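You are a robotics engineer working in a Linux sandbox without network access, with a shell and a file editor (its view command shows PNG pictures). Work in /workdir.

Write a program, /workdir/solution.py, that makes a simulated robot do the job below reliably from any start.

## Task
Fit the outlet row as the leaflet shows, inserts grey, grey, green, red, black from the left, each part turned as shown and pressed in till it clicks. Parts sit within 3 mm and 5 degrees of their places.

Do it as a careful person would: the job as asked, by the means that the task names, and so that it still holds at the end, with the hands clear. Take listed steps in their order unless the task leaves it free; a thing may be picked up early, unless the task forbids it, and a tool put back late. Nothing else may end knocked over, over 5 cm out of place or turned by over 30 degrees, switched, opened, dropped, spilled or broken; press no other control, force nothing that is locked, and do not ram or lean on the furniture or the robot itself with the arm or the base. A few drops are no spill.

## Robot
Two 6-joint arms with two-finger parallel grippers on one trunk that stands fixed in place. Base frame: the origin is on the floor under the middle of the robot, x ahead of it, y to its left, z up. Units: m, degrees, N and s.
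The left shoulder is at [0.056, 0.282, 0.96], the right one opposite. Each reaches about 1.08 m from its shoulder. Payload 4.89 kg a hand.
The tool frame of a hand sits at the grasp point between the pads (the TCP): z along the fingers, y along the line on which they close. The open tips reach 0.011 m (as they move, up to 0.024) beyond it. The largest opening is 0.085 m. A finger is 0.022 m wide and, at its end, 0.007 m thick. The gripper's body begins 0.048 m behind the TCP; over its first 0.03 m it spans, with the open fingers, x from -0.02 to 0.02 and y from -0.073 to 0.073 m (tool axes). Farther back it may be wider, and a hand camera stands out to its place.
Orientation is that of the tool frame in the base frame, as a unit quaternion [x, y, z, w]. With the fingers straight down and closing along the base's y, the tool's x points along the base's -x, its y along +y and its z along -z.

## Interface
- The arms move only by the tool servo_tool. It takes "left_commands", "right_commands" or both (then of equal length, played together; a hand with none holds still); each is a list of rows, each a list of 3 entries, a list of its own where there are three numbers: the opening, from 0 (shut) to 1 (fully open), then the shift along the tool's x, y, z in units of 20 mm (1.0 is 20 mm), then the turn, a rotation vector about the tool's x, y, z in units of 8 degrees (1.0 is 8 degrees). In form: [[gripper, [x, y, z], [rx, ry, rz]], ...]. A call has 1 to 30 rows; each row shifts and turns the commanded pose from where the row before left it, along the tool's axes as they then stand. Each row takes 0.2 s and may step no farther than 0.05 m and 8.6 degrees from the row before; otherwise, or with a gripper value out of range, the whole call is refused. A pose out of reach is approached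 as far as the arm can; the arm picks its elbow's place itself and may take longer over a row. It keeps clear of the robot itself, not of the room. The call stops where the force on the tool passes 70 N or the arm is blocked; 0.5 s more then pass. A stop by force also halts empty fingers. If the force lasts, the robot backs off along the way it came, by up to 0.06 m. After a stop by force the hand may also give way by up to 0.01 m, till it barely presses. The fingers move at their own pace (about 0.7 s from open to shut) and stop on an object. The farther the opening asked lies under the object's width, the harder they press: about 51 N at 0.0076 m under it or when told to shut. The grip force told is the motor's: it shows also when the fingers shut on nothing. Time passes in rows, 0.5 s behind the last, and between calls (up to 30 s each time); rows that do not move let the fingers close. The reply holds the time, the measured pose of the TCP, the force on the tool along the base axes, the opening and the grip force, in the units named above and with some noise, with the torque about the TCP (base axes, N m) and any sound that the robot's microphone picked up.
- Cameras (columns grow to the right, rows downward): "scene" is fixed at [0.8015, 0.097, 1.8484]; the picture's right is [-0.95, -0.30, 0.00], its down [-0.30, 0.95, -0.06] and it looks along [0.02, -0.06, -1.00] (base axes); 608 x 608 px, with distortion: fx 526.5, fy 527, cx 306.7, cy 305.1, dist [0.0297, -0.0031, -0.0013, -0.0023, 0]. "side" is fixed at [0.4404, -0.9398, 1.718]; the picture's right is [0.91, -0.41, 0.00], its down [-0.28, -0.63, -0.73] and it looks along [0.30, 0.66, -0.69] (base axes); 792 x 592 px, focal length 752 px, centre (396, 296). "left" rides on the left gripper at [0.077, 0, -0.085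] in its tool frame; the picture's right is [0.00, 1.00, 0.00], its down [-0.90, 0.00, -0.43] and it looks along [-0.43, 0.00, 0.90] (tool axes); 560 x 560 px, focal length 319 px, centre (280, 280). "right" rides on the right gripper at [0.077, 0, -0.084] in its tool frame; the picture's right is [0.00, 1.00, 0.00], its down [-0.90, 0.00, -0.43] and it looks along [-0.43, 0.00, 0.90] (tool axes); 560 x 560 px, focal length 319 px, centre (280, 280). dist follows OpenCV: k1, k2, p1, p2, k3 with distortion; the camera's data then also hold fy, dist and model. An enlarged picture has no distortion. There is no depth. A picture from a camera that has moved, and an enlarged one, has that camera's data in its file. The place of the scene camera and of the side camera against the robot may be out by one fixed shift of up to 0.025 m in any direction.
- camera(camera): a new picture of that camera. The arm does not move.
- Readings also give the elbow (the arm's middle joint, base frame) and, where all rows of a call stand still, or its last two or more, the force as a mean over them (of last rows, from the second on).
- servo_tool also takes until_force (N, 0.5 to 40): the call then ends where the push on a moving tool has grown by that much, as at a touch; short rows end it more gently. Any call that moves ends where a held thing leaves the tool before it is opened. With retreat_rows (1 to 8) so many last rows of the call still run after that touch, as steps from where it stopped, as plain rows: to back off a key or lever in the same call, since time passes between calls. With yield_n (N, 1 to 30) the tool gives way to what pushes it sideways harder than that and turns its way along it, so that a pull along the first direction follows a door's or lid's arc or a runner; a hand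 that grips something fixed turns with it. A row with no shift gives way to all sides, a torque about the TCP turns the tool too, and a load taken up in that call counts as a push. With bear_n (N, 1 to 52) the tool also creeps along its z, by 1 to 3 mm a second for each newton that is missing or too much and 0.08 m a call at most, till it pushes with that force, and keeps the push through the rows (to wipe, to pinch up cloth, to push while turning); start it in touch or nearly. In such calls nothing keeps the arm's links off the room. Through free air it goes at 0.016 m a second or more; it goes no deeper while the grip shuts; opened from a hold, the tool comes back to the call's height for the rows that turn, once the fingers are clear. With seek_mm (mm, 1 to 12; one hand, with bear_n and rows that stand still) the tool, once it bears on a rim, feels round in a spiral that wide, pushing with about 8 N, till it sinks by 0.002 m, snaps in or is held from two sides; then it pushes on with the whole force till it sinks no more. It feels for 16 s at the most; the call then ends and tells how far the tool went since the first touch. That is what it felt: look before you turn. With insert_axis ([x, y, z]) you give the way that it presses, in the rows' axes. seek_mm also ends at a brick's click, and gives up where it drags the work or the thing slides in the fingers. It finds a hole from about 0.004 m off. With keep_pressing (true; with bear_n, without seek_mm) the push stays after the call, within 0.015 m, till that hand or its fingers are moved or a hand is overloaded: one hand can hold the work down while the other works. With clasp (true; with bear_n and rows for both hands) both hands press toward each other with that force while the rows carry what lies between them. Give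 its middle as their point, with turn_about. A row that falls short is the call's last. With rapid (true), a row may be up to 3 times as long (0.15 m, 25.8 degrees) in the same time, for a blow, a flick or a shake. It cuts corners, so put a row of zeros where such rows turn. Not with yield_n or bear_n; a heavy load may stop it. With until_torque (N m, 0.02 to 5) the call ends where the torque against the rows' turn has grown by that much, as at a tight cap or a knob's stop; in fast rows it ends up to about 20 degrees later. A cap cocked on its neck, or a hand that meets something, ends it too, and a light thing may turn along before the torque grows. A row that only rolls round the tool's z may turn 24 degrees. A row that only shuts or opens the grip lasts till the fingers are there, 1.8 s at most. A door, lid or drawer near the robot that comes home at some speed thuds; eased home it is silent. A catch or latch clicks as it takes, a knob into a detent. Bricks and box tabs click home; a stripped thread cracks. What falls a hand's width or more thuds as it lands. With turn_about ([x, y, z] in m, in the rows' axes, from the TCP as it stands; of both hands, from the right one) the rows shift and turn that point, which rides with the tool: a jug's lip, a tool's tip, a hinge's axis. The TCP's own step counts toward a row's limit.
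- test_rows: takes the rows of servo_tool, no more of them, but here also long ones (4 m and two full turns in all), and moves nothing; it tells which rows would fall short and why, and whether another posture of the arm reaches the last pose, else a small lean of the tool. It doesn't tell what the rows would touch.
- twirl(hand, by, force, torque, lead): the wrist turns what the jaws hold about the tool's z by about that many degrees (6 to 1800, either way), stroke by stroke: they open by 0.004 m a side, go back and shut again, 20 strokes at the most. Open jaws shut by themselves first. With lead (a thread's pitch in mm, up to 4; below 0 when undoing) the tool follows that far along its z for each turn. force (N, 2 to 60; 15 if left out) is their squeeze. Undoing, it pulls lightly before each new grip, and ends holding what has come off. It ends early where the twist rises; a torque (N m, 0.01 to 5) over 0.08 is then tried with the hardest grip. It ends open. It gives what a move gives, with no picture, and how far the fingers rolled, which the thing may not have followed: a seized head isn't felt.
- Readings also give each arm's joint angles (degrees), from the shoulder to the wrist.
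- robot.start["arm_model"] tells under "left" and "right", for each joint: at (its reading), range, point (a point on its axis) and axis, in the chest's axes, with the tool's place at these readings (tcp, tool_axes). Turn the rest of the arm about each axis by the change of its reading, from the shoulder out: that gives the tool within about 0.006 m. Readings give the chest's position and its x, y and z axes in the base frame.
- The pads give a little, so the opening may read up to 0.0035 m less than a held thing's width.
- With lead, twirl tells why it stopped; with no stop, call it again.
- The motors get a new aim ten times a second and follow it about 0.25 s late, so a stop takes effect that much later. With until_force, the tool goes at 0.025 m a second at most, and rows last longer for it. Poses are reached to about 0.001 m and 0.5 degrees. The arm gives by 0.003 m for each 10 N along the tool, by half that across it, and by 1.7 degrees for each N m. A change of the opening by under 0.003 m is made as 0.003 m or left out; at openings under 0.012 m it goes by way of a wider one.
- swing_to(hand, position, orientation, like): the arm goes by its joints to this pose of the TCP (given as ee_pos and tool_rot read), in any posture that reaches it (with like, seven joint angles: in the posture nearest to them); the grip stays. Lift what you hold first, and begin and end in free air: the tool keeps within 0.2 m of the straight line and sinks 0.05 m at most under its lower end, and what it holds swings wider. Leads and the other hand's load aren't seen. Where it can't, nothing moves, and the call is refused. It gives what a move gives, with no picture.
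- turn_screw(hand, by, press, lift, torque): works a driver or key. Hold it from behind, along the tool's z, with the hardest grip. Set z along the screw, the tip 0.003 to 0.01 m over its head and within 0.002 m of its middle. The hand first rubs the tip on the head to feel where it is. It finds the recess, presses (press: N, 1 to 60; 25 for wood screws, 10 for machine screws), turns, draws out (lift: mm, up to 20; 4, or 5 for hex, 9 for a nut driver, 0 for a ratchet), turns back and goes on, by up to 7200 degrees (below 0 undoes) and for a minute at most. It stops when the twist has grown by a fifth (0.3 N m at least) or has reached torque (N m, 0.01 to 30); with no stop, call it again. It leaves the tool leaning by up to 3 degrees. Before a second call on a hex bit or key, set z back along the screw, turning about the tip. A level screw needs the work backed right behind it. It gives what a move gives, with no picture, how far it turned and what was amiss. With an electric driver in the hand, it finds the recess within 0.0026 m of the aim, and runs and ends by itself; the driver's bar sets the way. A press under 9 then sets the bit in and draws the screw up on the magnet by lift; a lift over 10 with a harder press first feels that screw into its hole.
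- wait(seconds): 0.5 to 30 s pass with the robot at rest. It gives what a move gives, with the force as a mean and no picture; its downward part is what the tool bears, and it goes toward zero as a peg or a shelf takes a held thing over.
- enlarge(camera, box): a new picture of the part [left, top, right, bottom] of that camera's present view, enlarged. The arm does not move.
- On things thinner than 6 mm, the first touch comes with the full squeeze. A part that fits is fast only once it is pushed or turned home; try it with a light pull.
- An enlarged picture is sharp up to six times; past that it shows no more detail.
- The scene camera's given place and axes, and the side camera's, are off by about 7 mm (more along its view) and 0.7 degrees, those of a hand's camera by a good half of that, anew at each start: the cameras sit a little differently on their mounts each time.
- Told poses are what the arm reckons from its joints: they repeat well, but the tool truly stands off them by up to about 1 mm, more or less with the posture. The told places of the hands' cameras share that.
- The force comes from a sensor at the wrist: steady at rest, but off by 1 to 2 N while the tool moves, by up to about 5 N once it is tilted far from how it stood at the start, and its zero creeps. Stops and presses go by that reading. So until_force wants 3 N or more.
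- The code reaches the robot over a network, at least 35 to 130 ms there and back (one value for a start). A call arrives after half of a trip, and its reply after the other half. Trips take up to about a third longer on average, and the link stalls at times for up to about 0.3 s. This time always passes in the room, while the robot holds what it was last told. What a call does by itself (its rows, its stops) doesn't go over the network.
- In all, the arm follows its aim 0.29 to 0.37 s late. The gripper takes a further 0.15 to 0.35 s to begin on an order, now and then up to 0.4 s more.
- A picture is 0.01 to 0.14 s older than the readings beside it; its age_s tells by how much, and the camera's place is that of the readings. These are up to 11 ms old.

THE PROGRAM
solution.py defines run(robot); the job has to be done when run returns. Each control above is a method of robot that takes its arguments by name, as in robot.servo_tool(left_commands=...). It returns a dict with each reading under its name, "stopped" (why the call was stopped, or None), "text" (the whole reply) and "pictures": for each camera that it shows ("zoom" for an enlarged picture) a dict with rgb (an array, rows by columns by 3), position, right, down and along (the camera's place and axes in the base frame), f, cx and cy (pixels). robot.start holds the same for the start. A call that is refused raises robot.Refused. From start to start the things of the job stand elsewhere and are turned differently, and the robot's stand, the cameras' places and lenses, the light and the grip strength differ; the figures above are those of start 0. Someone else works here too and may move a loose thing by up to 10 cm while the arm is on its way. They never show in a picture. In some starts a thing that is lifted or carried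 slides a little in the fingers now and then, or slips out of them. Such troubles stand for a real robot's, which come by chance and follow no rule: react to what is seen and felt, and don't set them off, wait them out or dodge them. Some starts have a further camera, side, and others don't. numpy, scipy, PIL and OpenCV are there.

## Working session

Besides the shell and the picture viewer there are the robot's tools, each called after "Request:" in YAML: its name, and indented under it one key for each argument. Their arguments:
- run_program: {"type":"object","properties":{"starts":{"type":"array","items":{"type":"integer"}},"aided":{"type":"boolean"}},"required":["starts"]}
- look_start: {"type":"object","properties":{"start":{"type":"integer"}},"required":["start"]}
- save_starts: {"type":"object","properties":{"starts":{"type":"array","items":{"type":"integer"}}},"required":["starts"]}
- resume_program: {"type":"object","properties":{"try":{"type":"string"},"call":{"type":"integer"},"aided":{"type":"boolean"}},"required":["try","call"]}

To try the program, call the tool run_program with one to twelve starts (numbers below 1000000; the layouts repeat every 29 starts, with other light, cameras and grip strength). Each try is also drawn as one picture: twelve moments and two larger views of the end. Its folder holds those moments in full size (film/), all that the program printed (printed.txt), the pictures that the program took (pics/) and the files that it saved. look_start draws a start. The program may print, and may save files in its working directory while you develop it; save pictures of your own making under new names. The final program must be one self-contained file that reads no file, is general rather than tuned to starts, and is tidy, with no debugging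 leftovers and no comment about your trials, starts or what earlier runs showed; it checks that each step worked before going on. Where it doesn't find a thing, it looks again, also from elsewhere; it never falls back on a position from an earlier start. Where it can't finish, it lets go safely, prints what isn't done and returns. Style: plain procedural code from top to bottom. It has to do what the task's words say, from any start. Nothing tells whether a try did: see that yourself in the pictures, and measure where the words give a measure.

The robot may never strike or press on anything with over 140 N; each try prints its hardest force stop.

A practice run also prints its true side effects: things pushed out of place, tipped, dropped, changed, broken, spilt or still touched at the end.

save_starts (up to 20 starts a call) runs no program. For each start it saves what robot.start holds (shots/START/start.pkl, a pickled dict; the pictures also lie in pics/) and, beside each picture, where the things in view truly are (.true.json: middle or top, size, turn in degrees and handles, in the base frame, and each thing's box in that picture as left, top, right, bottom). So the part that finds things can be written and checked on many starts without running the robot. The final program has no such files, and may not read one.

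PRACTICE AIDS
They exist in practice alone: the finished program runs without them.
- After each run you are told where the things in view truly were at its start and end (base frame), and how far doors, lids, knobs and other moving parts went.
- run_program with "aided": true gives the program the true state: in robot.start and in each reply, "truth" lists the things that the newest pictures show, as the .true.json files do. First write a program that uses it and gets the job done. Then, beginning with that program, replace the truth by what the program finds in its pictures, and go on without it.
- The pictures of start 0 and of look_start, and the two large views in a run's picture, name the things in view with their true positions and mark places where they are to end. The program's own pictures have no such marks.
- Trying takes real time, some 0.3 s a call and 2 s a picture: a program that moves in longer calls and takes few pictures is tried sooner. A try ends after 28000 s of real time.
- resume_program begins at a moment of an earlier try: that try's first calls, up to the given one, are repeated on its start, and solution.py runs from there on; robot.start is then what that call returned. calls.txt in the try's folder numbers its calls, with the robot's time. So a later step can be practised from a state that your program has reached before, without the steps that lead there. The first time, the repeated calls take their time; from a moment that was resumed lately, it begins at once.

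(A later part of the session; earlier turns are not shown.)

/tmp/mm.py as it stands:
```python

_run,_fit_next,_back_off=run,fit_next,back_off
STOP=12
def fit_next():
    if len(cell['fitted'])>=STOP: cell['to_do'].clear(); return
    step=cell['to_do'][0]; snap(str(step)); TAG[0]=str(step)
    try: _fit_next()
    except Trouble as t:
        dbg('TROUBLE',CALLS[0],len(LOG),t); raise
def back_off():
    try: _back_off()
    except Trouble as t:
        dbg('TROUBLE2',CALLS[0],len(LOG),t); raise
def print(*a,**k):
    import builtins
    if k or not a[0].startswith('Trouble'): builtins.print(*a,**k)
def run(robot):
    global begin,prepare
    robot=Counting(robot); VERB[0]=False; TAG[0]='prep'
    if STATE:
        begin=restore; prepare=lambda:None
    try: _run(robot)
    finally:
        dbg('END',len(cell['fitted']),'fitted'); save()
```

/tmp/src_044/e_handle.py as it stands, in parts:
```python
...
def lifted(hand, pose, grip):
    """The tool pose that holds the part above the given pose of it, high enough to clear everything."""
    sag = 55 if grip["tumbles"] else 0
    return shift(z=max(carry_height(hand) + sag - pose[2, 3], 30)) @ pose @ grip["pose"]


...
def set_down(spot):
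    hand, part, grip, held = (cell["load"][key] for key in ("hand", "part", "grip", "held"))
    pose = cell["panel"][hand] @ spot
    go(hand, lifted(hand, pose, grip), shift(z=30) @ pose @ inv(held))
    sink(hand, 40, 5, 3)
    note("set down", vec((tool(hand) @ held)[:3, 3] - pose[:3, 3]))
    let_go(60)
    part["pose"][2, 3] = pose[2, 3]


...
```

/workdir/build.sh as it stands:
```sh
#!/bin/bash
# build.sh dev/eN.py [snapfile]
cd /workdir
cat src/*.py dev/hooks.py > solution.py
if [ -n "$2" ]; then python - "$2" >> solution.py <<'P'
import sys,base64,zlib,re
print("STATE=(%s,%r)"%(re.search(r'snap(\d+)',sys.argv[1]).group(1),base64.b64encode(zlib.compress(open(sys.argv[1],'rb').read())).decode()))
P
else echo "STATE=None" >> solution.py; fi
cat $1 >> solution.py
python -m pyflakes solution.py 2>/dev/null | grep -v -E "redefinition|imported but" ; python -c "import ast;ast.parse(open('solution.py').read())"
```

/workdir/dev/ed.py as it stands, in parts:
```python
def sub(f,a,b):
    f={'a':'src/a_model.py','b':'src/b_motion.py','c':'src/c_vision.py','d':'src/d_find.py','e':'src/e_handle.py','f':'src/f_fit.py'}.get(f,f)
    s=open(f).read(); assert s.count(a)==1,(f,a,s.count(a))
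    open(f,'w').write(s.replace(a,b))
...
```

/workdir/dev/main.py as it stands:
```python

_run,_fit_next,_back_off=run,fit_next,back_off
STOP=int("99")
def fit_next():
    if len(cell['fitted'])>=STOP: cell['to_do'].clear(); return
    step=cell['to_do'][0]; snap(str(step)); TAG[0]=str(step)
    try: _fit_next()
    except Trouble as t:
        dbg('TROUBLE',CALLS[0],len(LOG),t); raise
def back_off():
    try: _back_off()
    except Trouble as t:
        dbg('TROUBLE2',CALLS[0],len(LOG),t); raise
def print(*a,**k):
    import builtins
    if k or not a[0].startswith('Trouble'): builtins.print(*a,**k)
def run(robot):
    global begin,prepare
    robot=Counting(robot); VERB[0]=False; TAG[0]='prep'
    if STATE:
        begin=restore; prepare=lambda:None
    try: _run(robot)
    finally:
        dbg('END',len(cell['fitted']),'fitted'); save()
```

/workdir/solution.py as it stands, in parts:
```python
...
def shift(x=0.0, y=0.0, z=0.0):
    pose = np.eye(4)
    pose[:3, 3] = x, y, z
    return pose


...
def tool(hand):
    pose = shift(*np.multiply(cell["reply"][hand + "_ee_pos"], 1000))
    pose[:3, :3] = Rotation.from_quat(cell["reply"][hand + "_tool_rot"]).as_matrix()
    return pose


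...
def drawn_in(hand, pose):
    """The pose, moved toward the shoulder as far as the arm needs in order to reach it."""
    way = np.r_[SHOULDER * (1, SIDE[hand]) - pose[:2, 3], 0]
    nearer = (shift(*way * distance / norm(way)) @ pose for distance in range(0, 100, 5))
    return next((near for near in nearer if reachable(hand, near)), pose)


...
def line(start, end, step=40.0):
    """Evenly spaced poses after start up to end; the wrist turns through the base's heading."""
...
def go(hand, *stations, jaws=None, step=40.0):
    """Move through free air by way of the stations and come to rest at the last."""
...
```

Request:
resume_program:
  try: "043_start158"
  call: 363

```text
start 158: the program ran to its end; ended at 935 s after 149 calls; force stops 0; side effects: none; picture: runs/045_start158/film.png
truly, at the start (base frame, m): flush box middle [0.957, 0.236, 0.762], turned -97.0 degrees; flush box middle [0.672, 0.11, 0.762], turned -83.0 degrees; flush box middle [0.697, 0.012, 0.762], turned -89.0 degrees; flush box middle [0.709, -0.08, 0.762], turned -91.0 degrees; flush box middle [0.949, -0.266, 0.762], turned -68.0 degrees; power insert middle [0.67, 0.235, 0.758], turned -13.0 degrees; power insert middle [0.785, 0.407, 0.758], turned -56.0 degrees; charger insert middle [0.836, 0.295, 0.758], turned -113.0 degrees; aerial insert middle [0.941, 0.415, 0.761], turned 5.0 degrees; data insert middle [0.681, 0.385, 0.758], turned -92.0 degrees; network jack middle [0.72, -0.148, 0.748], turned -99.0 degrees; network jack middle [0.701, -0.204, 0.748], turned -58.0 degrees; five-way frame middle [0.941, -0.014, 0.746], turned -92.0 degrees; power cover middle [0.73, -0.412, 0.747], turned -56.0 degrees; power cover middle [0.795, -0.321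, 0.747], turned -11.0 degrees; charger cover middle [0.706, -0.297, 0.747], turned -103.0 degrees
truly, at the end (base frame, m): flush box middle [0.82, 0.142, 0.772], turned -90.0 degrees; flush box middle [0.82, 0.071, 0.772], turned -90.0 degrees; flush box middle [0.82, 0.0, 0.772], turned -90.0 degrees; flush box middle [0.82, -0.071, 0.772], turned -90.0 degrees; flush box middle [0.82, -0.142, 0.772], turned -90.0 degrees; power insert middle [0.82, 0.142, 0.786], turned -90.0 degrees; power insert middle [0.82, 0.071, 0.786], turned -90.0 degrees; charger insert middle [0.82, 0.0, 0.786], turned -90.0 degrees; aerial insert middle [0.82, -0.071, 0.789], turned -90.0 degrees; data insert middle [0.82, -0.142, 0.786], turned -90.0 degrees; network jack middle [0.82, -0.132, 0.807], turned -90.0 degrees; network jack middle [0.82, -0.153, 0.807], turned -90.0 degrees; five-way frame middle [0.941, -0.014, 0.746], turned -92.0 degrees; power cover middle [0.73, -0.412, 0.747], turned -56.0 degrees; power cover middle [0.795, -0.321, 0.747], turned -11.0 degrees; charger cover middle [0.706, -0.297, 0.747], turned -103.0 degrees
The row is complete: every part clicked home.
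```

```bash
cd /workdir; cat runs/045_start158/dbg.txt; cat runs/045_start158/printed.txt | head; grep -n SNAP runs/043_start168/dbg.txt; sed -n '/SNAP 64/,$p' runs/043_start168/dbg.txt | cut -c1-200 | head -90
```

```text
SNAP 363 ('jack', None, 131.5)
  blob [751.3 -136.2 747.8] [(41, 0.86, 91), (39, 0.83, 91), (36, 0.81, 91), (34, 0.77, 82), (31, 0.75, 82)]
  placed jack ('[750.1 -136.7 746.5]', 91, np.float64(738.8))
  blob [750.1 -136.7 746.5] [(55, 0.9, 90), (55, 0.9, 90), (53, 0.88, 90), (53, 0.88, 90), (32, 0.73, 89)]
  placed jack ('[750.0 -136.8 746.4]', 90, np.float64(738.8))
  roll left 0 -> 0 [731.8 -153.2 768.0] yaw -137.8 tilt [-30.0 -27.2] -> [701.2 -110.5 768.0] yaw 90.2 tilt [-0.1 40.5]
  gripped 16.3 46.8 [0.5 0.0 -0.9]
   391 691s l [728.8 -148.8 906.4] e [27.6 -38.2 35.7] [-0.3 0.1 146.5] F [-0.3 -0.5 0.8] w 16.3 48 left hand out of reach, approached as far as the arm can: row 3 (row 3: joint 3 at its end (1 is at the shoulder); short by 0.001 m and 7.0 degrees)
   391 691s l [728.8 -148.8 906.4] e [27.6 -37.9 109.3] [-0.3 0.1 146.5] F [-0.3 -0.5 0.8] w 16.3 48 left hand out of reach, approached as far as the arm can: row 3 (row 3: joint 3 at its end (1 is at the shoulder); short by 0.001 m and 7.0 degrees)
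TROUBLE 391 9 the robot refused a call: row 1 steps farther than a row can; nothing moved
  set down [0.3 -1.2 0.0]
SNAP 397 ('jack', None, 131.5)
  blob [681.1 -16.3 747.8] [(44, 0.9, 90), (42, 0.88, 90), (42, 0.89, 90), (40, 0.86, 89), (32, 0.79, 172)]
  placed jack ('[681.1 -15.2 747.0]', 90, np.float64(739.3))
  blob [681.1 -15.2 747.0] [(84, 0.93, 90), (79, 0.91, 90), (78, 0.9, 90), (78, 0.91, 90), (78, 0.91, 90)]
  placed jack ('[681.4 -15.3 746.9]', 90, np.float64(739.3))
  roll right 90 -> 30 [692.0 -15.3 770.5] yaw 1.2 tilt [28.4 0.2] -> [699.7 -0.8 770.3] yaw -90.0 tilt [-0.0 28.6]
  gripped 16.7 32.3 [0.5 -0.0 -1.0]
  set down [0.2 0.6 1.0]
  blob [700.0 -6.8 747.8] [(52, 0.91, 2), (50, 0.91, 2), (49, 0.9, 3), (48, 0.89, 3), (47, 0.89, 3)]
  placed jack ('[700.0 -6.7 747.2]', 2, np.float64(738.7))
  blob [700.0 -6.7 747.2] [(79, 0.89, 0), (79, 0.89, 0), (79, 0.88, 0), (77, 0.87, 0), (77, 0.87, 0)]
  placed jack ('[700.1 -6.9 747.5]', 0, np.float64(739.4))
  inspect right jack None [699.9 -7.0 739.8] yaw -90.2 [1. 1.] [0.75]
  direct right 0 [702.3 -204.2 773.9] yaw -58.3
  inspect right jack None [700.7 -204.5 739.8] yaw -58.4 [1. 1.] [0.75]
  gripped 16.7 36.1 [0.0 -0.0 0.3]
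  held [0.16 -0.19 -0.08] 1.0 free [0.9 -0.2 -0.7 -0.0 -0.7 -0.0] 1.0
  goal [0.32 0.04 -0.05] 0.85
  left over 0.6 of 6.2 [-0.2 -0.1 -0.6 -0.2 0.0 0.2]
   462 843s r [819.7 -132.3 829.1] F [-2.1 0.6 3.8] w 16.7 32 ('bear_n', 40) ('seek_mm', 3) ('insert_axis', [-4.00119235532178e-06, -0.0028288429952125736, 0.9999959988076448]) the right tool went since the first touch: [-0.0002, -0.0001, -0.0035] stopped in row 3 (right hand): it sank and bears again, or is held from two sides; the commanded pose is now the measured one
  left over -2.8 [-0.3 -0.3 -2.8]
  touch right 0 0 0
  press right [-4.1 -4.2 -4.3 -4.4 -4.5 -4.5] NO CLICK
TROUBLE 475 31 the jack did not click
SNAP 476 ('jack', None, 152.5)
  direct right 0 [819.8 -132.1 831.6] yaw 90.0
  inspect right jack None [820.0 -131.6 797.5] yaw -90.0 [1. 1.] [0.75]
  gripped 16.7 33.1 [-0.2 -0.2 -0.7]
  held [0.27 0.21 0.21] 0.93 free [-0.1 0.2 -0.1 0.0 1.0 0.1] 0.93
  goal [0.20 0.05 -0.08] 0.77
  left over 5.8 of 6.2 [0.1 -0.3 -5.8 -0.2 0.0 0.4]
   488 892s r [819.9 -153.8 829.0] F [-5.1 -1.3 2.5] w 16.7 33 ('bear_n', 40) ('seek_mm', 3) ('insert_axis', [-1.600428914949213e-05, -0.002828758107172722, 0.9999959989277126]) the right tool went since the first touch: [0.0, -0.0005, -0.007] stopped in row 3 (right hand): it sank and bears again, or is held from two sides; the commanded pose is now the measured one
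  left over -1.9 [0.3 -0.6 -1.9]
SNAP 490 ('jack', None, 131.5)
  direct right 0 [699.9 -7.1 773.9] yaw 89.8
  inspect right jack None [700.0 -7.3 739.8] yaw -90.2 [1. 1.] [0.75]
  gripped 16.7 33.5 [-0.1 1.1 0.5]
  held [-0.73 -0.16 -0.01] 1.0 free [-1.6 -0.1 -0.8 0.0 0.9 0.0] 1.0
  goal [0.26 -0.30 0.03] 0.93
  left over 6.1 of 6.2 [0.4 -0.0 -6.1 0.2 -0.2 0.2]
   506 926s r [819.8 -132.8 831.1] F [-2.1 1.5 -0.2] w 16.7 33 ('bear_n', 40) ('seek_mm', 3) ('insert_axis', [0.00283283852020198, 0.0028248361515008447, 0.9999919976312989]) the right tool went since the first touch: [-0.0001, -0.0007, -0.0069] stopped in row 3 (right hand): it sank and bears again, or is held from two sides; the commanded pose is now the measured one
  left over -1.0 [0.1 -1.2 -1.0]
END 12 fitted
The row is complete: every part clicked home.
21:SNAP 64 ('box', None, 0.0)
23:SNAP 68 ('box', None, 0.0)
86:SNAP 232 ('box', None, 0.0)
88:SNAP 232 ('box', None, 0.0)
90:SNAP 232 ('box', None, 0.0)
92:SNAP 232 ('box', None, 0.0)
94:SNAP 232 ('box', None, 0.0)
96:SNAP 232 ('box', None, 0.0)
98:SNAP 232 ('box', None, 0.0)
100:SNAP 232 ('box', None, 0.0)
102:SNAP 232 ('box', None, 0.0)
104:SNAP 232 ('box', None, 0.0)
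SNAP 64 ('box', None, 0.0)
TROUBLE 67 36 the jack is not under the fingers
SNAP 68 ('box', None, 0.0)
  blob [808.1 -53.5 748.4] [(26, 0.72, 8), (26, 0.71, 8), (24, 0.69, 14), (24, 0.7, 9), (22, 0.66, 3)]
  placed jack ('[805.2 -52.5 748.0]', 8, np.float64(738.8))
  blob [805.2 -52.5 748.0] [(8, 0.49, 0), (7, 0.49, 0), (6, 0.48, 0), (6, 0.48, 0), (6, 0.48, 0)]
  placed jack ('[804.3 -52.6 747.8]', 0, np.float64(739.7))
  blob [807.3 -54.6 756.4] [(22, 0.67, 7), (22, 0.65, 7), (18, 0.63, 1), (15, 0.63, 103), (15, 0.62, 100)]
  blob [707.3 -194.6 748.4] []
  blob [815.3 -46.6 748.4] [(16, 0.6, 7), (14, 0.58, 8), (14, 0.6, 82), (10, 0.54, 10), (9, 0.53, 93)]
  blob [803.3 -58.6 772.4] [(5, 0.51, 100), (4, 0.49, 100), (4, 0.49, 71), (4, 0.49, 72), (4, 0.49, 71)]
  blob [711.3 -190.6 764.4] [(9, 0.54, 159), (7, 0.53, 88), (7, 0.53, 111), (3, 0.48, 95), (3, 0.48, 97)]
  blob [799.3 -70.6 780.4] [(1, 0.46, 102), (1, 0.46, 102), (0, 0.45, 103), (0, 0.45, 102), (0, 0.45, 91)]
  blob [799.3 -46.6 748.4] [(27, 0.73, 18), (26, 0.71, 18), (22, 0.67, 18), (15, 0.61, 105), (15, 0.62, 88)]
  placed jack ('[806.7 -51.5 747.3]', 18, np.float64(736.7))
  blob [806.7 -51.5 747.3] [(10, 0.51, 0), (10, 0.5, 0), (9, 0.5, 0), (8, 0.49, 0), (6, 0.49, 0)]
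  placed jack ('[804.3 -52.7 748.1]', 0, np.float64(739.9))
  blob [835.3 -46.7 836.4] []
  blob [823.3 -54.7 836.4] []
  blob [827.3 -42.7 820.4] []
  blob [835.3 -34.7 828.4] []
  blob [823.3 -38.7 836.4] []
  blob [823.3 -34.7 804.4] [(11, 0.47, 120), (8, 0.46, 125), (6, 0.37, 130), (6, 0.4, 125), (5, 0.3, 142)]
  blob [823.3 -270.7 836.4] []
  blob [819.3 -30.7 820.4] []
  blob [1059.3 -270.7 836.4] []
  blob [839.3 -30.7 804.4] [(12, 0.54, 125), (10, 0.48, 125), (9, 0.48, 125), (8, 0.35, 125), (8, 0.47, 125)]
  placed jack ('[830.0 -34.0 799.4]', 125, np.float64(788.1))
  inspect right jack None [804.4 -52.2 739.7] yaw -87.1 [1. 1.] [0.75]
  drag right -0.1 [15.8 -19.3 -0.0] -3.02
  dragged [0.6 -0.1 7.6 -0.3 0.0 -0.2]
  inspect right jack None [820.4 -70.0 739.7] yaw -94.4 [0.17 0.  ] [0.08]
  blob [808.2 -71.5 756.4] [(18, 0.63, 90), (14, 0.59, 91), (14, 0.59, 90), (14, 0.6, 89), (12, 0.57, 87)]
  blob [816.2 -63.5 748.4] [(17, 0.62, 89), (16, 0.62, 90), (14, 0.59, 90), (11, 0.56, 95), (11, 0.56, 96)]
  blob [804.2 -67.5 772.4] [(2, 0.47, 100), (-2, 0.43, 101), (-3, 0.41, 103), (-3, 0.42, 62), (-3, 0.41, 107)]
  blob [804.2 -59.5 756.4] [(18, 0.64, 90), (15, 0.61, 91), (13, 0.6, 88), (11, 0.57, 88), (10, 0.56, 94)]
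  blob [804.2 -79.5 772.4] [(-1, 0.43, 102), (-1, 0.43, 103), (-2, 0.43, 97), (-2, 0.43, 101), (-3, 0.42, 103)]
  blob [820.2 -75.5 748.4] [(11, 0.57, 89), (11, 0.56, 97), (10, 0.54, 96), (9, 0.54, 99), (8, 0.54, 75)]
  blob [712.2 -191.5 756.4] []
  blob [700.2 -191.5 756.4] [(6, 0.52, 131)]
  blob [796.2 -59.5 780.4] [(6, 0.51, 115), (5, 0.5, 77), (4, 0.49, 77), (4, 0.49, 109), (4, 0.49, 109)]
  blob [808.2 -83.5 748.4] [(-9, 0.36, 102), (-11, 0.33, 103), (-11, 0.31, 72), (-14, 0.29, 102), (-16, 0.28, 82)]
  placed jack ('[809.2 -69.8 747.3]', 90, np.float64(739.7))
  blob [809.2 -69.8 747.3] [(31, 0.64, 87), (31, 0.64, 87), (30, 0.63, 88), (30, 0.63, 87), (29, 0.63, 88)]
  placed jack ('[809.4 -70.1 747.2]', 87, np.float64(739.4))
  drag right -1.5 [10.8 -1.3 0.0] -38.94
  dragged [0.2 1.2 0.2 -0.3 0.0 -0.0]
  blob [820.2 -71.5 748.4] [(36, 0.79, 91), (32, 0.77, 92), (31, 0.75, 92), (30, 0.74, 92), (28, 0.75, 179)]
  placed jack ('[819.9 -70.1 747.1]', 91, np.float64(739.1))
  blob [819.9 -70.1 747.1] [(51, 0.75, 90), (51, 0.75, 89), (50, 0.75, 89), (50, 0.75, 90), (47, 0.72, 90)]
  placed jack ('[819.5 -70.0 746.9]', 90, np.float64(739.3))
  inspect right box None [697.6 93.0 739.7] yaw -107.4 [0.56 0.74] []
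  drag right -1.5 [0.7 -1.4 -0.0] -0.41
  dragged [-0.3 1.0 0.3 -0.0 0.1 -0.4]
  blob [820.2 -71.5 756.4] [(35, 0.81, 95), (34, 0.8, 94), (34, 0.79, 94), (33, 0.78, 95), (26, 0.7, 95)]
  placed jack ('[820.6 -70.6 747.7]', 95, np.float64(739.3))
  blob [820.6 -70.6 747.7] [(58, 0.78, 90), (57, 0.78, 90), (54, 0.76, 90), (53, 0.76, 90), (52, 0.76, 90)]
  placed jack ('[820.5 -70.8 746.8]', 90, np.float64(739.3))
  gripped 16.5 28.2 [0.2 -0.6 0.1]
  set down [-0.9 -0.2 0.1]
  blob [819.0 -240.7 748.4] [(43, 0.89, 89), (41, 0.87, 90), (40, 0.84, 90), (33, 0.8, 75), (31, 0.73, 93)]
  placed jack ('[819.6 -241.1 746.8]', 89, np.float64(739.0))
  blob [819.6 -241.1 746.8] [(73, 0.86, 89), (72, 0.86, 89), (68, 0.84, 90), (67, 0.83, 90), (35, 0.64, 84)]
  placed jack ('[819.5 -241.0 747.1]', 89, np.float64(739.5))
TROUBLE 232 97 the jack cannot be got at
SNAP 232 ('box', None, 0.0)
TROUBLE 232 97 the jack cannot be got at
SNAP 232 ('box', None, 0.0)
TROUBLE 232 97 the jack cannot be got at
SNAP 232 ('box', None, 0.0)
TROUBLE 232 97 the jack cannot be got at
SNAP 232 ('box', None, 0.0)
TROUBLE 232 97 the jack cannot be got at
SNAP 232 ('box', None, 0.0)
TROUBLE 232 97 the jack cannot be got at
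SNAP 232 ('box', None, 0.0)
TROUBLE 232 97 the jack cannot be got at
SNAP 232 ('box', None, 0.0)
TROUBLE 232 97 the jack cannot be got at
SNAP 232 ('box', None, 0.0)
TROUBLE 232 97 the jack cannot be got at
SNAP 232 ('box', None, 0.0)
TROUBLE 232 97 the jack cannot be got at
SNAP 232 ('box', None, 0.0)
TROUBLE 232 97 the jack cannot be got at
END 0 fitted
```

```bash
cd /workdir; cat dev/ed.py; python - <<'P'
exec(open('dev/ed.py').read())
sub('src/e_handle.py','''    go(hand, lifted(hand, pose, grip), shift(z=30) @ pose @ inv(held))
''','''    way = [drawn_in(hand, station) for station in line(tool(hand), lifted(hand, pose, grip), 38)]
    go(hand, *way, shift(z=30) @ pose @ inv(held))
''')
P
sed 's/STOP=int("99")/STOP=12/' dev/main.py > /tmp/mm.py; ./build.sh /tmp/mm.py runs/043_start168/snap232.pkl; grep -n -A8 "^def set_down" solution.py
```

```text
def sub(f,a,b):
    f={'a':'src/a_model.py','b':'src/b_motion.py','c':'src/c_vision.py','d':'src/d_find.py','e':'src/e_handle.py','f':'src/f_fit.py'}.get(f,f)
    s=open(f).read(); assert s.count(a)==1,(f,a,s.count(a))
    open(f,'w').write(s.replace(a,b))
def cut(f,a,b,new):
    """replace from the start of a up to the start of b (or the end)"""
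    f={'a':'src/a_model.py','b':'src/b_motion.py','c':'src/c_vision.py','d':'src/d_find.py','e':'src/e_handle.py','f':'src/f_fit.py'}.get(f,f)
    s=open(f).read(); assert s.count(a)==1,(f,a,s.count(a)); i=s.index(a); j=s.index(b,i+1) if b else len(s)
    open(f,'w').write(s[:i]+new+s[j:])
1226:def set_down(spot):
1227-    hand, part, grip, held = (cell["load"][key] for key in ("hand", "part", "grip", "held"))
1228-    pose = cell["panel"][hand] @ spot
1229-    way = [drawn_in(hand, station) for station in line(tool(hand), lifted(hand, pose, grip), 38)]
1230-    go(hand, *way, shift(z=30) @ pose @ inv(held))
1231-    sink(hand, 40, 5, 3)
1232-    note("set down", vec((tool(hand) @ held)[:3, 3] - pose[:3, 3]))
1233-    let_go(60)
1234-    part["pose"][2, 3] = pose[2, 3]
```

Request:
resume_program:
  try: "043_start168"
  call: 232

```text
start 168: the simulator could not run this start; take another
```

```bash
cd /workdir; ls runs | tail -5; ls runs/046* 2>/dev/null; sed -n 228,236p runs/043_start168/calls.txt | cut -c1-200
```

```text
043_start166
043_start167
043_start168
044_start164
045_start158
228 446.6 s enlarge
229 447.8 s servo_tool
230 450.5 s servo_tool
231 450.5 s enlarge
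232 452.1 s camera
233 483.3 s servo_tool
234 485.2 s servo_tool
235 487.9 s servo_tool
```

```bash
cd /workdir; ./build.sh dev/main.py; tail -5 solution.py
```

```text
    if STATE:
        begin=restore; prepare=lambda:None
    try: _run(robot)
    finally:
        dbg('END',len(cell['fitted']),'fitted'); save()
```

Request:
run_program:
  starts: [169,170,171,172,173,174,175,176,177,178,179,180]

```text
start 169: the program ran to its end; ended at 999 s after 569 calls; force stops 0; side effects: none; picture: runs/047_start169/film.png
truly, at the start (base frame, m): flush box middle [0.864, 0.247, 0.762], turned -110.0 degrees; flush box middle [0.706, 0.089, 0.762], turned -96.0 degrees; flush box middle [0.665, -0.015, 0.762], turned -84.0 degrees; flush box middle [0.696, -0.113, 0.762], turned -82.0 degrees; flush box middle [0.919, -0.255, 0.762], turned -83.0 degrees; power insert middle [0.718, 0.303, 0.758], turned 1.0 degrees; power insert middle [0.818, 0.374, 0.758], turned -95.0 degrees; charger insert middle [0.697, 0.205, 0.758], turned -77.0 degrees; aerial insert middle [0.919, 0.362, 0.761], turned 9.0 degrees; data insert middle [0.676, 0.414, 0.758], turned -74.0 degrees; network jack middle [0.813, -0.132, 0.748], turned -94.0 degrees; network jack middle [0.708, -0.233, 0.748], turned -72.0 degrees; five-way frame middle [0.938, -0.013, 0.746], turned -89.0 degrees; power cover middle [0.717, -0.405, 0.747], turned -65.0 degrees; power cover middle [0.828, -0.319, 0.747], turned -26.0 degrees; charger cover middle [0.711, -0.307, 0.747], turned -112.0 degrees
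truly, at the end (base frame, m): flush box middle [0.82, 0.142, 0.772], turned 180.0 degrees; flush box middle [0.82, 0.0, 0.772], turned -90.0 degrees; flush box middle [0.82, 0.071, 0.772], turned -90.0 degrees; flush box middle [0.82, -0.071, 0.772], turned -90.0 degrees; flush box middle [0.82, -0.142, 0.772], turned -90.0 degrees; power insert middle [0.82, 0.142, 0.786], turned -90.0 degrees; power insert middle [0.82, 0.071, 0.786], turned -90.0 degrees; charger insert middle [0.82, 0.0, 0.786], turned -90.0 degrees; aerial insert middle [0.82, -0.071, 0.789], turned -90.0 degrees; data insert middle [0.82, -0.142, 0.786], turned -90.0 degrees; network jack middle [0.82, -0.132, 0.807], turned -90.0 degrees; network jack middle [0.82, -0.153, 0.807], turned -90.0 degrees; five-way frame middle [0.82, 0.0, 0.803], turned -90.0 degrees; power cover middle [0.82, 0.071, 0.805], turned -90.0 degrees; power cover middle [0.82, 0.142, 0.805], turned -90.0 degrees; charger cover middle [0.82, 0.0, 0.805], turned -89.0 degrees
The row is complete: every part clicked home.

start 170: the program ran to its end; ended at 954 s after 546 calls; force stops 0; side effects: none; picture: runs/047_start170/film.png
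truly, at the start (base frame, m): flush box middle [0.948, 0.253, 0.762], turned -87.0 degrees; flush box middle [0.704, 0.114, 0.762], turned -106.0 degrees; flush box middle [0.676, 0.014, 0.762], turned -89.0 degrees; flush box middle [0.711, -0.087, 0.762], turned -83.0 degrees; flush box middle [0.969, -0.269, 0.762], turned -85.0 degrees; power insert middle [0.696, 0.264, 0.758], turned 5.0 degrees; power insert middle [0.833, 0.383, 0.758], turned -106.0 degrees; charger insert middle [0.797, 0.246, 0.758], turned -99.0 degrees; aerial insert middle [0.944, 0.39, 0.761], turned -10.0 degrees; data insert middle [0.693, 0.367, 0.758], turned -95.0 degrees; network jack middle [0.65, -0.164, 0.748], turned -73.0 degrees; network jack middle [0.714, -0.17, 0.748], turned -71.0 degrees; five-way frame middle [0.953, 0.003, 0.746], turned -89.0 degrees; power cover middle [0.674, -0.414, 0.747], turned -115.0 degrees; power cover middle [0.869, -0.263, 0.747], turned -1.0 degrees; charger cover middle [0.731, -0.294, 0.747], turned -84.0 degrees
truly, at the end (base frame, m): flush box middle [0.82, 0.142, 0.772], turned -90.0 degrees; flush box middle [0.82, 0.071, 0.772], turned -90.0 degrees; flush box middle [0.82, -0.071, 0.772], turned -90.0 degrees; flush box middle [0.82, 0.0, 0.772], turned -90.0 degrees; flush box middle [0.82, -0.142, 0.772], turned -90.0 degrees; power insert middle [0.82, 0.142, 0.786], turned -90.0 degrees; power insert middle [0.82, 0.071, 0.786], turned -90.0 degrees; charger insert middle [0.82, 0.0, 0.786], turned -90.0 degrees; aerial insert middle [0.82, -0.071, 0.789], turned -90.0 degrees; data insert middle [0.82, -0.142, 0.786], turned -90.0 degrees; network jack middle [0.82, -0.132, 0.807], turned -90.0 degrees; network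 jack middle [0.82, -0.153, 0.807], turned -90.0 degrees; five-way frame middle [0.82, 0.0, 0.803], turned -90.0 degrees; power cover middle [0.82, 0.071, 0.805], turned -90.0 degrees; power cover middle [0.82, 0.142, 0.805], turned -90.0 degrees; charger cover middle [0.82, 0.0, 0.805], turned -91.0 degrees
The row is complete: every part clicked home.

start 171: the program ran to its end; ended at 990 s after 566 calls; force stops 0; side effects: none; picture: runs/047_start171/film.png
truly, at the start (base frame, m): flush box middle [0.927, 0.265, 0.762], turned -94.0 degrees; flush box middle [0.684, 0.102, 0.762], turned -99.0 degrees; flush box middle [0.705, 0.004, 0.762], turned -94.0 degrees; flush box middle [0.667, -0.12, 0.762], turned -89.0 degrees; flush box middle [1.007, -0.265, 0.762], turned -89.0 degrees; power insert middle [0.689, 0.239, 0.758], turned 25.0 degrees; power insert middle [0.803, 0.436, 0.758], turned -85.0 degrees; charger insert middle [0.819, 0.291, 0.758], turned -108.0 degrees; aerial insert middle [0.922, 0.37, 0.761], turned -15.0 degrees; data insert middle [0.68, 0.391, 0.758], turned -107.0 degrees; network jack middle [0.767, -0.237, 0.748], turned -87.0 degrees; network jack middle [0.711, -0.187, 0.748], turned -61.0 degrees; five-way frame middle [0.952, 0.017, 0.746], turned -89.0 degrees; power cover middle [0.776, -0.443, 0.747], turned -55.0 degrees; power cover middle [0.805, -0.329, 0.747], turned 10.0 degrees; charger cover middle [0.685, -0.301, 0.747], turned -122.0 degrees
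truly, at the end (base frame, m): flush box middle [0.82, 0.142, 0.772], turned -90.0 degrees; flush box middle [0.82, 0.071, 0.772], turned -90.0 degrees; flush box middle [0.82, 0.0, 0.772], turned -90.0 degrees; flush box middle [0.82, -0.071, 0.772], turned -90.0 degrees; flush box middle [0.82, -0.142, 0.772], turned -90.0 degrees; power insert middle [0.82, 0.142, 0.786], turned -90.0 degrees; power insert middle [0.82, 0.071, 0.786], turned -90.0 degrees; charger insert middle [0.82, 0.0, 0.786], turned -90.0 degrees; aerial insert middle [0.82, -0.071, 0.789], turned -90.0 degrees; data insert middle [0.82, -0.142, 0.786], turned -90.0 degrees; network jack middle [0.82, -0.132, 0.807], turned -90.0 degrees; network jack middle [0.82, -0.153, 0.807], turned -90.0 degrees; five-way frame middle [0.82, 0.0, 0.803], turned -90.0 degrees; power cover middle [0.82, 0.071, 0.805], turned -91.0 degrees; power cover middle [0.82, 0.142, 0.805], turned -90.0 degrees; charger cover middle [0.82, 0.0, 0.805], turned -90.0 degrees
The row is complete: every part clicked home.

start 172: the program ran to its end; ended at 1255 s after 695 calls; force stops 0; side effects: none; picture: runs/047_start172/film.png
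truly, at the start (base frame, m): flush box middle [0.965, 0.264, 0.762], turned -110.0 degrees; flush box middle [0.691, 0.098, 0.762], turned -92.0 degrees; flush box middle [0.667, 0.006, 0.762], turned -94.0 degrees; flush box middle [0.672, -0.092, 0.762], turned -91.0 degrees; flush box middle [0.944, -0.245, 0.762], turned -87.0 degrees; power insert middle [0.681, 0.209, 0.758], turned 7.0 degrees; power insert middle [0.86, 0.413, 0.758], turned -75.0 degrees; charger insert middle [0.796, 0.273, 0.758], turned -78.0 degrees; aerial insert middle [0.967, 0.398, 0.761], turned -15.0 degrees; data insert middle [0.693, 0.365, 0.758], turned -106.0 degrees; network jack middle [0.735, -0.122, 0.748], turned -87.0 degrees; network jack middle [0.641, -0.18, 0.748], turned -88.0 degrees; five-way frame middle [0.95, 0.017, 0.746], turned -89.0 degrees; power cover middle [0.733, -0.407, 0.747], turned -109.0 degrees; power cover middle [0.854, -0.309, 0.747], turned -32.0 degrees; charger cover middle [0.74, -0.302, 0.747], turned -119.0 degrees
truly, at the end (base frame, m): flush box middle [0.82, 0.142, 0.772], turned -90.0 degrees; flush box middle [0.82, 0.071, 0.772], turned -90.0 degrees; flush box middle [0.82, 0.0, 0.772], turned -90.0 degrees; flush box middle [0.82, -0.071, 0.772], turned -90.0 degrees; flush box middle [0.82, -0.142, 0.772], turned -90.0 degrees; power insert middle [0.82, 0.142, 0.786], turned -90.0 degrees; power insert middle [0.82, 0.071, 0.786], turned -90.0 degrees; charger insert middle [0.82, 0.0, 0.786], turned -90.0 degrees; aerial insert middle [0.82, -0.071, 0.789], turned -90.0 degrees; data insert middle [0.82, -0.142, 0.786], turned -90.0 degrees; network jack middle [0.82, -0.132, 0.807], turned -90.0 degrees; network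 jack middle [0.82, -0.153, 0.807], turned -90.0 degrees; five-way frame middle [0.82, 0.0, 0.803], turned -90.0 degrees; power cover middle [0.82, 0.071, 0.805], turned -90.0 degrees; power cover middle [0.82, 0.142, 0.805], turned -90.0 degrees; charger cover middle [0.82, 0.0, 0.805], turned -90.0 degrees
The row is complete: every part clicked home.

start 173: the program ran to its end; ended at 1004 s after 565 calls; force stops 0; side effects: none; picture: runs/047_start173/film.png
truly, at the start (base frame, m): flush box middle [0.934, 0.249, 0.762], turned -69.0 degrees; flush box middle [0.694, 0.121, 0.762], turned -114.0 degrees; flush box middle [0.674, -0.01, 0.762], turned -96.0 degrees; flush box middle [0.689, -0.102, 0.762], turned -86.0 degrees; flush box middle [1.005, -0.268, 0.762], turned -58.0 degrees; power insert middle [0.722, 0.298, 0.758], turned 12.0 degrees; power insert middle [0.846, 0.381, 0.758], turned -65.0 degrees; charger insert middle [0.837, 0.264, 0.758], turned -92.0 degrees; aerial insert middle [0.963, 0.405, 0.761], turned 6.0 degrees; data insert middle [0.718, 0.408, 0.758], turned -80.0 degrees; network jack middle [0.726, -0.191, 0.748], turned -71.0 degrees; network jack middle [0.647, -0.245, 0.748], turned -73.0 degrees; five-way frame middle [0.935, 0.004, 0.746], turned -89.0 degrees; power cover middle [0.704, -0.375, 0.747], turned -94.0 degrees; power cover middle [0.814, -0.273, 0.747], turned -4.0 degrees; charger cover middle [0.729, -0.294, 0.747], turned -88.0 degrees
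truly, at the end (base frame, m): flush box middle [0.82, 0.142, 0.772], turned -90.0 degrees; flush box middle [0.82, 0.071, 0.772], turned 180.0 degrees; flush box middle [0.82, 0.0, 0.772], turned -90.0 degrees; flush box middle [0.82, -0.071, 0.772], turned -90.0 degrees; flush box middle [0.82, -0.142, 0.772], turned -90.0 degrees; power insert middle [0.82, 0.142, 0.786], turned -90.0 degrees; power insert middle [0.82, 0.071, 0.786], turned -90.0 degrees; charger insert middle [0.82, 0.0, 0.786], turned -90.0 degrees; aerial insert middle [0.82, -0.071, 0.789], turned -90.0 degrees; data insert middle [0.82, -0.142, 0.786], turned -90.0 degrees; network jack middle [0.82, -0.132, 0.807], turned -90.0 degrees; network jack middle [0.82, -0.153, 0.807], turned -90.0 degrees; five-way frame middle [0.82, 0.0, 0.803], turned -90.0 degrees; power cover middle [0.82, 0.071, 0.805], turned -90.0 degrees; power cover middle [0.82, 0.142, 0.805], turned -90.0 degrees; charger cover middle [0.82, 0.0, 0.805], turned -90.0 degrees
The row is complete: every part clicked home.

start 174: the program ran to its end; ended at 929 s after 524 calls; force stops 0; side effects: none; picture: runs/047_start174/film.png
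truly, at the start (base frame, m): flush box middle [1.001, 0.244, 0.762], turned -96.0 degrees; flush box middle [0.675, 0.104, 0.762], turned -75.0 degrees; flush box middle [0.708, -0.006, 0.762], turned -87.0 degrees; flush box middle [0.689, -0.1, 0.762], turned -80.0 degrees; flush box middle [0.933, -0.259, 0.762], turned -88.0 degrees; power insert middle [0.683, 0.214, 0.758], turned -12.0 degrees; power insert middle [0.818, 0.414, 0.758], turned -102.0 degrees; charger insert middle [0.821, 0.302, 0.758], turned -68.0 degrees; aerial insert middle [0.976, 0.375, 0.761], turned 5.0 degrees; data insert middle [0.691, 0.377, 0.758], turned -57.0 degrees; network jack middle [0.727, -0.173, 0.748], turned -61.0 degrees; network jack middle [0.712, -0.225, 0.748], turned -85.0 degrees; five-way frame middle [0.95, 0.0, 0.746], turned -90.0 degrees; power cover middle [0.662, -0.421, 0.747], turned -92.0 degrees; power cover middle [0.803, -0.245, 0.747], turned 18.0 degrees; charger cover middle [0.715, -0.285, 0.747], turned -105.0 degrees
truly, at the end (base frame, m): flush box middle [0.82, 0.142, 0.772], turned -90.0 degrees; flush box middle [0.82, 0.071, 0.772], turned -90.0 degrees; flush box middle [0.82, 0.0, 0.772], turned -90.0 degrees; flush box middle [0.82, -0.071, 0.772], turned -90.0 degrees; flush box middle [0.82, -0.142, 0.772], turned -90.0 degrees; power insert middle [0.82, 0.142, 0.786], turned -90.0 degrees; power insert middle [0.82, 0.071, 0.786], turned -90.0 degrees; charger insert middle [0.82, 0.0, 0.786], turned -90.0 degrees; aerial insert middle [0.82, -0.071, 0.789], turned -90.0 degrees; data insert middle [0.82, -0.142, 0.786], turned -90.0 degrees; network jack middle [0.82, -0.132, 0.807], turned -90.0 degrees; network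 jack middle [0.82, -0.153, 0.807], turned -90.0 degrees; five-way frame middle [0.82, 0.0, 0.803], turned -90.0 degrees; power cover middle [0.82, 0.071, 0.805], turned -90.0 degrees; power cover middle [0.82, 0.142, 0.805], turned -90.0 degrees; charger cover middle [0.82, 0.0, 0.805], turned -90.0 degrees
The row is complete: every part clicked home.

start 175: the program ran to its end; ended at 1037 s after 616 calls; force stops 0; side effects: none; picture: runs/047_start175/film.png
truly, at the start (base frame, m): flush box middle [0.925, 0.272, 0.762], turned -86.0 degrees; flush box middle [0.678, 0.101, 0.762], turned -95.0 degrees; flush box middle [0.701, 0.003, 0.762], turned -97.0 degrees; flush box middle [0.688, -0.114, 0.762], turned -96.0 degrees; flush box middle [0.948, -0.258, 0.762], turned -70.0 degrees; power insert middle [0.723, 0.255, 0.758], turned -27.0 degrees; power insert middle [0.863, 0.371, 0.758], turned -98.0 degrees; charger insert middle [0.825, 0.28, 0.758], turned -94.0 degrees; aerial insert middle [0.966, 0.4, 0.761], turned 27.0 degrees; data insert middle [0.707, 0.422, 0.758], turned -87.0 degrees; network jack middle [0.671, -0.185, 0.748], turned -104.0 degrees; network jack middle [0.732, -0.22, 0.748], turned -108.0 degrees; five-way frame middle [0.939, -0.009, 0.746], turned -88.0 degrees; power cover middle [0.696, -0.416, 0.747], turned -83.0 degrees; power cover middle [0.82, -0.248, 0.747], turned -14.0 degrees; charger cover middle [0.722, -0.282, 0.747], turned -87.0 degrees
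truly, at the end (base frame, m): flush box middle [0.82, 0.142, 0.772], turned -90.0 degrees; flush box middle [0.82, 0.071, 0.772], turned -90.0 degrees; flush box middle [0.82, 0.0, 0.772], turned -90.0 degrees; flush box middle [0.82, -0.071, 0.772], turned -90.0 degrees; flush box middle [0.82, -0.142, 0.772], turned -90.0 degrees; power insert middle [0.82, 0.142, 0.786], turned 90.0 degrees; power insert middle [0.82, 0.071, 0.786], turned -90.0 degrees; charger insert middle [0.82, 0.0, 0.786], turned -90.0 degrees; aerial insert middle [0.82, -0.071, 0.789], turned -90.0 degrees; data insert middle [0.82, -0.142, 0.786], turned -90.0 degrees; network jack middle [0.82, -0.132, 0.807], turned -90.0 degrees; network jack middle [0.82, -0.153, 0.807], turned -90.0 degrees; five-way frame middle [0.82, 0.0, 0.803], turned -90.0 degrees; power cover middle [0.82, 0.071, 0.805], turned -90.0 degrees; power cover middle [0.82, 0.142, 0.805], turned -91.0 degrees; charger cover middle [0.82, 0.0, 0.805], turned -90.0 degrees
The row is complete: every part clicked home.

start 176: the program ran to its end; ended at 960 s after 542 calls; force stops 0; side effects: none; picture: runs/047_start176/film.png
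truly, at the start (base frame, m): flush box middle [0.943, 0.246, 0.762], turned -94.0 degrees; flush box middle [0.696, 0.148, 0.762], turned -82.0 degrees; flush box middle [0.682, 0.03, 0.762], turned -79.0 degrees; flush box middle [0.678, -0.081, 0.762], turned -74.0 degrees; flush box middle [0.942, -0.271, 0.762], turned -85.0 degrees; power insert middle [0.73, 0.252, 0.758], turned 7.0 degrees; power insert middle [0.835, 0.401, 0.758], turned -87.0 degrees; charger insert middle [0.825, 0.262, 0.758], turned -93.0 degrees; aerial insert middle [0.95, 0.361, 0.761], turned -25.0 degrees; data insert middle [0.707, 0.379, 0.758], turned -83.0 degrees; network jack middle [0.811, -0.24, 0.748], turned -112.0 degrees; network jack middle [0.708, -0.163, 0.748], turned -99.0 degrees; five-way frame middle [0.955, -0.01, 0.746], turned -90.0 degrees; power cover middle [0.736, -0.442, 0.747], turned -118.0 degrees; power cover middle [0.811, -0.306, 0.747], turned -19.0 degrees; charger cover middle [0.724, -0.295, 0.747], turned -81.0 degrees
truly, at the end (base frame, m): flush box middle [0.82, 0.142, 0.772], turned -90.0 degrees; flush box middle [0.82, 0.071, 0.772], turned -90.0 degrees; flush box middle [0.82, 0.0, 0.772], turned -90.0 degrees; flush box middle [0.82, -0.071, 0.772], turned -90.0 degrees; flush box middle [0.82, -0.142, 0.772], turned -90.0 degrees; power insert middle [0.82, 0.142, 0.786], turned -90.0 degrees; power insert middle [0.82, 0.071, 0.786], turned -90.0 degrees; charger insert middle [0.82, 0.0, 0.786], turned -90.0 degrees; aerial insert middle [0.82, -0.071, 0.789], turned -90.0 degrees; data insert middle [0.82, -0.142, 0.786], turned -90.0 degrees; network jack middle [0.82, -0.131, 0.807], turned -90.0 degrees; network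 jack middle [0.82, -0.153, 0.807], turned -90.0 degrees; five-way frame middle [0.82, 0.0, 0.803], turned -90.0 degrees; power cover middle [0.82, 0.071, 0.805], turned -90.0 degrees; power cover middle [0.82, 0.142, 0.805], turned -90.0 degrees; charger cover middle [0.82, 0.0, 0.805], turned -90.0 degrees
The row is complete: every part clicked home.

start 177: the program ran to its end; ended at 1001 s after 581 calls; force stops 0; side effects: none; picture: runs/047_start177/film.png
truly, at the start (base frame, m): flush box middle [0.949, 0.237, 0.762], turned -89.0 degrees; flush box middle [0.696, 0.091, 0.762], turned -81.0 degrees; flush box middle [0.708, 0.0, 0.762], turned -90.0 degrees; flush box middle [0.681, -0.103, 0.762], turned -86.0 degrees; flush box middle [0.951, -0.276, 0.762], turned -83.0 degrees; power insert middle [0.727, 0.28, 0.758], turned -16.0 degrees; power insert middle [0.814, 0.426, 0.758], turned -50.0 degrees; charger insert middle [0.838, 0.311, 0.758], turned -102.0 degrees; aerial insert middle [0.978, 0.365, 0.761], turned 41.0 degrees; data insert middle [0.678, 0.4, 0.758], turned -76.0 degrees; network jack middle [0.826, -0.095, 0.748], turned -99.0 degrees; network jack middle [0.769, -0.288, 0.748], turned -75.0 degrees; five-way frame middle [0.951, -0.009, 0.746], turned -89.0 degrees; power cover middle [0.699, -0.392, 0.747], turned -51.0 degrees; power cover middle [0.825, -0.28, 0.747], turned -1.0 degrees; charger cover middle [0.688, -0.304, 0.747], turned -92.0 degrees
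truly, at the end (base frame, m): flush box middle [0.82, 0.142, 0.772], turned -90.0 degrees; flush box middle [0.82, 0.071, 0.772], turned -90.0 degrees; flush box middle [0.82, 0.0, 0.772], turned -90.0 degrees; flush box middle [0.82, -0.071, 0.772], turned -90.0 degrees; flush box middle [0.82, -0.142, 0.772], turned -90.0 degrees; power insert middle [0.82, 0.142, 0.786], turned -90.0 degrees; power insert middle [0.82, 0.071, 0.786], turned -90.0 degrees; charger insert middle [0.82, 0.0, 0.786], turned -90.0 degrees; aerial insert middle [0.82, -0.071, 0.789], turned -90.0 degrees; data insert middle [0.82, -0.142, 0.786], turned -90.0 degrees; network jack middle [0.82, -0.132, 0.807], turned -90.0 degrees; network jack middle [0.82, -0.153, 0.807], turned -90.0 degrees; five-way frame middle [0.82, 0.0, 0.803], turned -90.0 degrees; power cover middle [0.82, 0.071, 0.805], turned -90.0 degrees; power cover middle [0.82, 0.142, 0.805], turned -90.0 degrees; charger cover middle [0.82, 0.0, 0.805], turned -91.0 degrees
The row is complete: every part clicked home.

start 178: the program ran to its end; ended at 1002 s after 566 calls; force stops 1, the hardest at 70 N; side effects: none; picture: runs/047_start178/film.png
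truly, at the start (base frame, m): flush box middle [0.929, 0.268, 0.762], turned -84.0 degrees; flush box middle [0.705, 0.151, 0.762], turned -99.0 degrees; flush box middle [0.69, -0.003, 0.762], turned -93.0 degrees; flush box middle [0.677, -0.112, 0.762], turned -105.0 degrees; flush box middle [0.946, -0.245, 0.762], turned -71.0 degrees; power insert middle [0.68, 0.261, 0.758], turned -14.0 degrees; power insert middle [0.816, 0.419, 0.758], turned -98.0 degrees; charger insert middle [0.809, 0.289, 0.758], turned -82.0 degrees; aerial insert middle [0.93, 0.383, 0.761], turned 29.0 degrees; data insert middle [0.687, 0.372, 0.758], turned -105.0 degrees; network jack middle [0.711, -0.178, 0.748], turned -93.0 degrees; network jack middle [0.743, -0.251, 0.748], turned -104.0 degrees; five-way frame middle [0.943, 0.002, 0.746], turned -89.0 degrees; power cover middle [0.661, -0.29, 0.747], turned -91.0 degrees; power cover middle [0.841, -0.287, 0.747], turned -11.0 degrees; charger cover middle [0.748, -0.317, 0.747], turned -89.0 degrees
truly, at the end (base frame, m): flush box middle [0.82, 0.142, 0.772], turned -90.0 degrees; flush box middle [0.82, 0.071, 0.772], turned -90.0 degrees; flush box middle [0.82, 0.0, 0.772], turned -90.0 degrees; flush box middle [0.82, -0.071, 0.772], turned -90.0 degrees; flush box middle [0.82, -0.142, 0.772], turned -90.0 degrees; power insert middle [0.82, 0.142, 0.786], turned -90.0 degrees; power insert middle [0.82, 0.071, 0.786], turned -90.0 degrees; charger insert middle [0.82, 0.0, 0.786], turned -90.0 degrees; aerial insert middle [0.82, -0.071, 0.789], turned -90.0 degrees; data insert middle [0.82, -0.142, 0.786], turned -90.0 degrees; network jack middle [0.82, -0.132, 0.807], turned -90.0 degrees; network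 jack middle [0.82, -0.153, 0.807], turned -90.0 degrees; five-way frame middle [0.82, 0.0, 0.803], turned -90.0 degrees; power cover middle [0.82, 0.071, 0.805], turned -89.0 degrees; power cover middle [0.82, 0.142, 0.805], turned -90.0 degrees; charger cover middle [0.82, 0.0, 0.805], turned -90.0 degrees
The row is complete: every part clicked home.

start 179: the program ran to its end; ended at 1172 s after 659 calls; force stops 0; side effects: none; picture: runs/047_start179/film.png
truly, at the start (base frame, m): flush box middle [0.979, 0.281, 0.762], turned -88.0 degrees; flush box middle [0.692, 0.1, 0.762], turned -93.0 degrees; flush box middle [0.684, 0.002, 0.762], turned -97.0 degrees; flush box middle [0.666, -0.115, 0.762], turned -84.0 degrees; flush box middle [0.959, -0.27, 0.762], turned -80.0 degrees; power insert middle [0.681, 0.245, 0.758], turned 6.0 degrees; power insert middle [0.85, 0.432, 0.758], turned -95.0 degrees; charger insert middle [0.812, 0.275, 0.758], turned -77.0 degrees; aerial insert middle [0.946, 0.38, 0.761], turned 14.0 degrees; data insert middle [0.686, 0.393, 0.758], turned -86.0 degrees; network jack middle [0.792, -0.228, 0.748], turned -71.0 degrees; network jack middle [0.816, -0.15, 0.748], turned -85.0 degrees; five-way frame middle [0.938, 0.009, 0.746], turned -90.0 degrees; power cover middle [0.744, -0.391, 0.747], turned -118.0 degrees; power cover middle [0.801, -0.301, 0.747], turned 5.0 degrees; charger cover middle [0.685, -0.292, 0.747], turned -80.0 degrees
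truly, at the end (base frame, m): flush box middle [0.82, 0.142, 0.772], turned -90.0 degrees; flush box middle [0.82, 0.071, 0.772], turned -90.0 degrees; flush box middle [0.82, 0.0, 0.772], turned 180.0 degrees; flush box middle [0.82, -0.071, 0.772], turned -90.0 degrees; flush box middle [0.82, -0.142, 0.772], turned -90.0 degrees; power insert middle [0.82, 0.142, 0.786], turned -90.0 degrees; power insert middle [0.82, 0.071, 0.786], turned -90.0 degrees; charger insert middle [0.82, 0.0, 0.786], turned -90.0 degrees; aerial insert middle [0.82, -0.071, 0.789], turned -90.0 degrees; data insert middle [0.82, -0.142, 0.786], turned -90.0 degrees; network jack middle [0.82, -0.132, 0.807], turned -90.0 degrees; network jack middle [0.82, -0.153, 0.807], turned -90.0 degrees; five-way frame middle [0.82, 0.0, 0.803], turned -90.0 degrees; power cover middle [0.82, 0.071, 0.805], turned -90.0 degrees; power cover middle [0.82, 0.142, 0.805], turned -90.0 degrees; charger cover middle [0.82, 0.0, 0.805], turned -90.0 degrees
The row is complete: every part clicked home.

start 180: the program ran to its end; ended at 940 s after 555 calls; force stops 0; side effects: none; picture: runs/047_start180/film.png
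truly, at the start (base frame, m): flush box middle [0.94, 0.265, 0.762], turned -95.0 degrees; flush box middle [0.709, 0.101, 0.762], turned -98.0 degrees; flush box middle [0.704, -0.01, 0.762], turned -93.0 degrees; flush box middle [0.676, -0.109, 0.762], turned -93.0 degrees; flush box middle [0.961, -0.278, 0.762], turned -86.0 degrees; power insert middle [0.694, 0.216, 0.758], turned -30.0 degrees; power insert middle [0.819, 0.38, 0.758], turned -75.0 degrees; charger insert middle [0.831, 0.271, 0.758], turned -96.0 degrees; aerial insert middle [0.965, 0.377, 0.761], turned -3.0 degrees; data insert middle [0.687, 0.394, 0.758], turned -114.0 degrees; network jack middle [0.821, -0.082, 0.748], turned -95.0 degrees; network jack middle [0.688, -0.217, 0.748], turned -59.0 degrees; five-way frame middle [0.946, -0.02, 0.746], turned -90.0 degrees; power cover middle [0.733, -0.4, 0.747], turned -61.0 degrees; power cover middle [0.849, -0.26, 0.747], turned -32.0 degrees; charger cover middle [0.704, -0.316, 0.747], turned -93.0 degrees
truly, at the end (base frame, m): flush box middle [0.82, 0.142, 0.772], turned -90.0 degrees; flush box middle [0.82, 0.071, 0.772], turned -90.0 degrees; flush box middle [0.82, 0.0, 0.772], turned -90.0 degrees; flush box middle [0.82, -0.071, 0.772], turned -90.0 degrees; flush box middle [0.82, -0.142, 0.772], turned -90.0 degrees; power insert middle [0.82, 0.142, 0.786], turned -90.0 degrees; power insert middle [0.82, 0.071, 0.786], turned -90.0 degrees; charger insert middle [0.82, 0.0, 0.786], turned -90.0 degrees; aerial insert middle [0.82, -0.071, 0.789], turned -90.0 degrees; data insert middle [0.82, -0.142, 0.786], turned -90.0 degrees; network jack middle [0.82, -0.132, 0.807], turned -90.0 degrees; network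 jack middle [0.82, -0.153, 0.807], turned -90.0 degrees; five-way frame middle [0.82, 0.0, 0.803], turned -90.0 degrees; power cover middle [0.82, 0.071, 0.805], turned -90.0 degrees; power cover middle [0.82, 0.142, 0.805], turned -90.0 degrees; charger cover middle [0.82, 0.0, 0.805], turned -90.0 degrees
The row is complete: every part clicked home.
```

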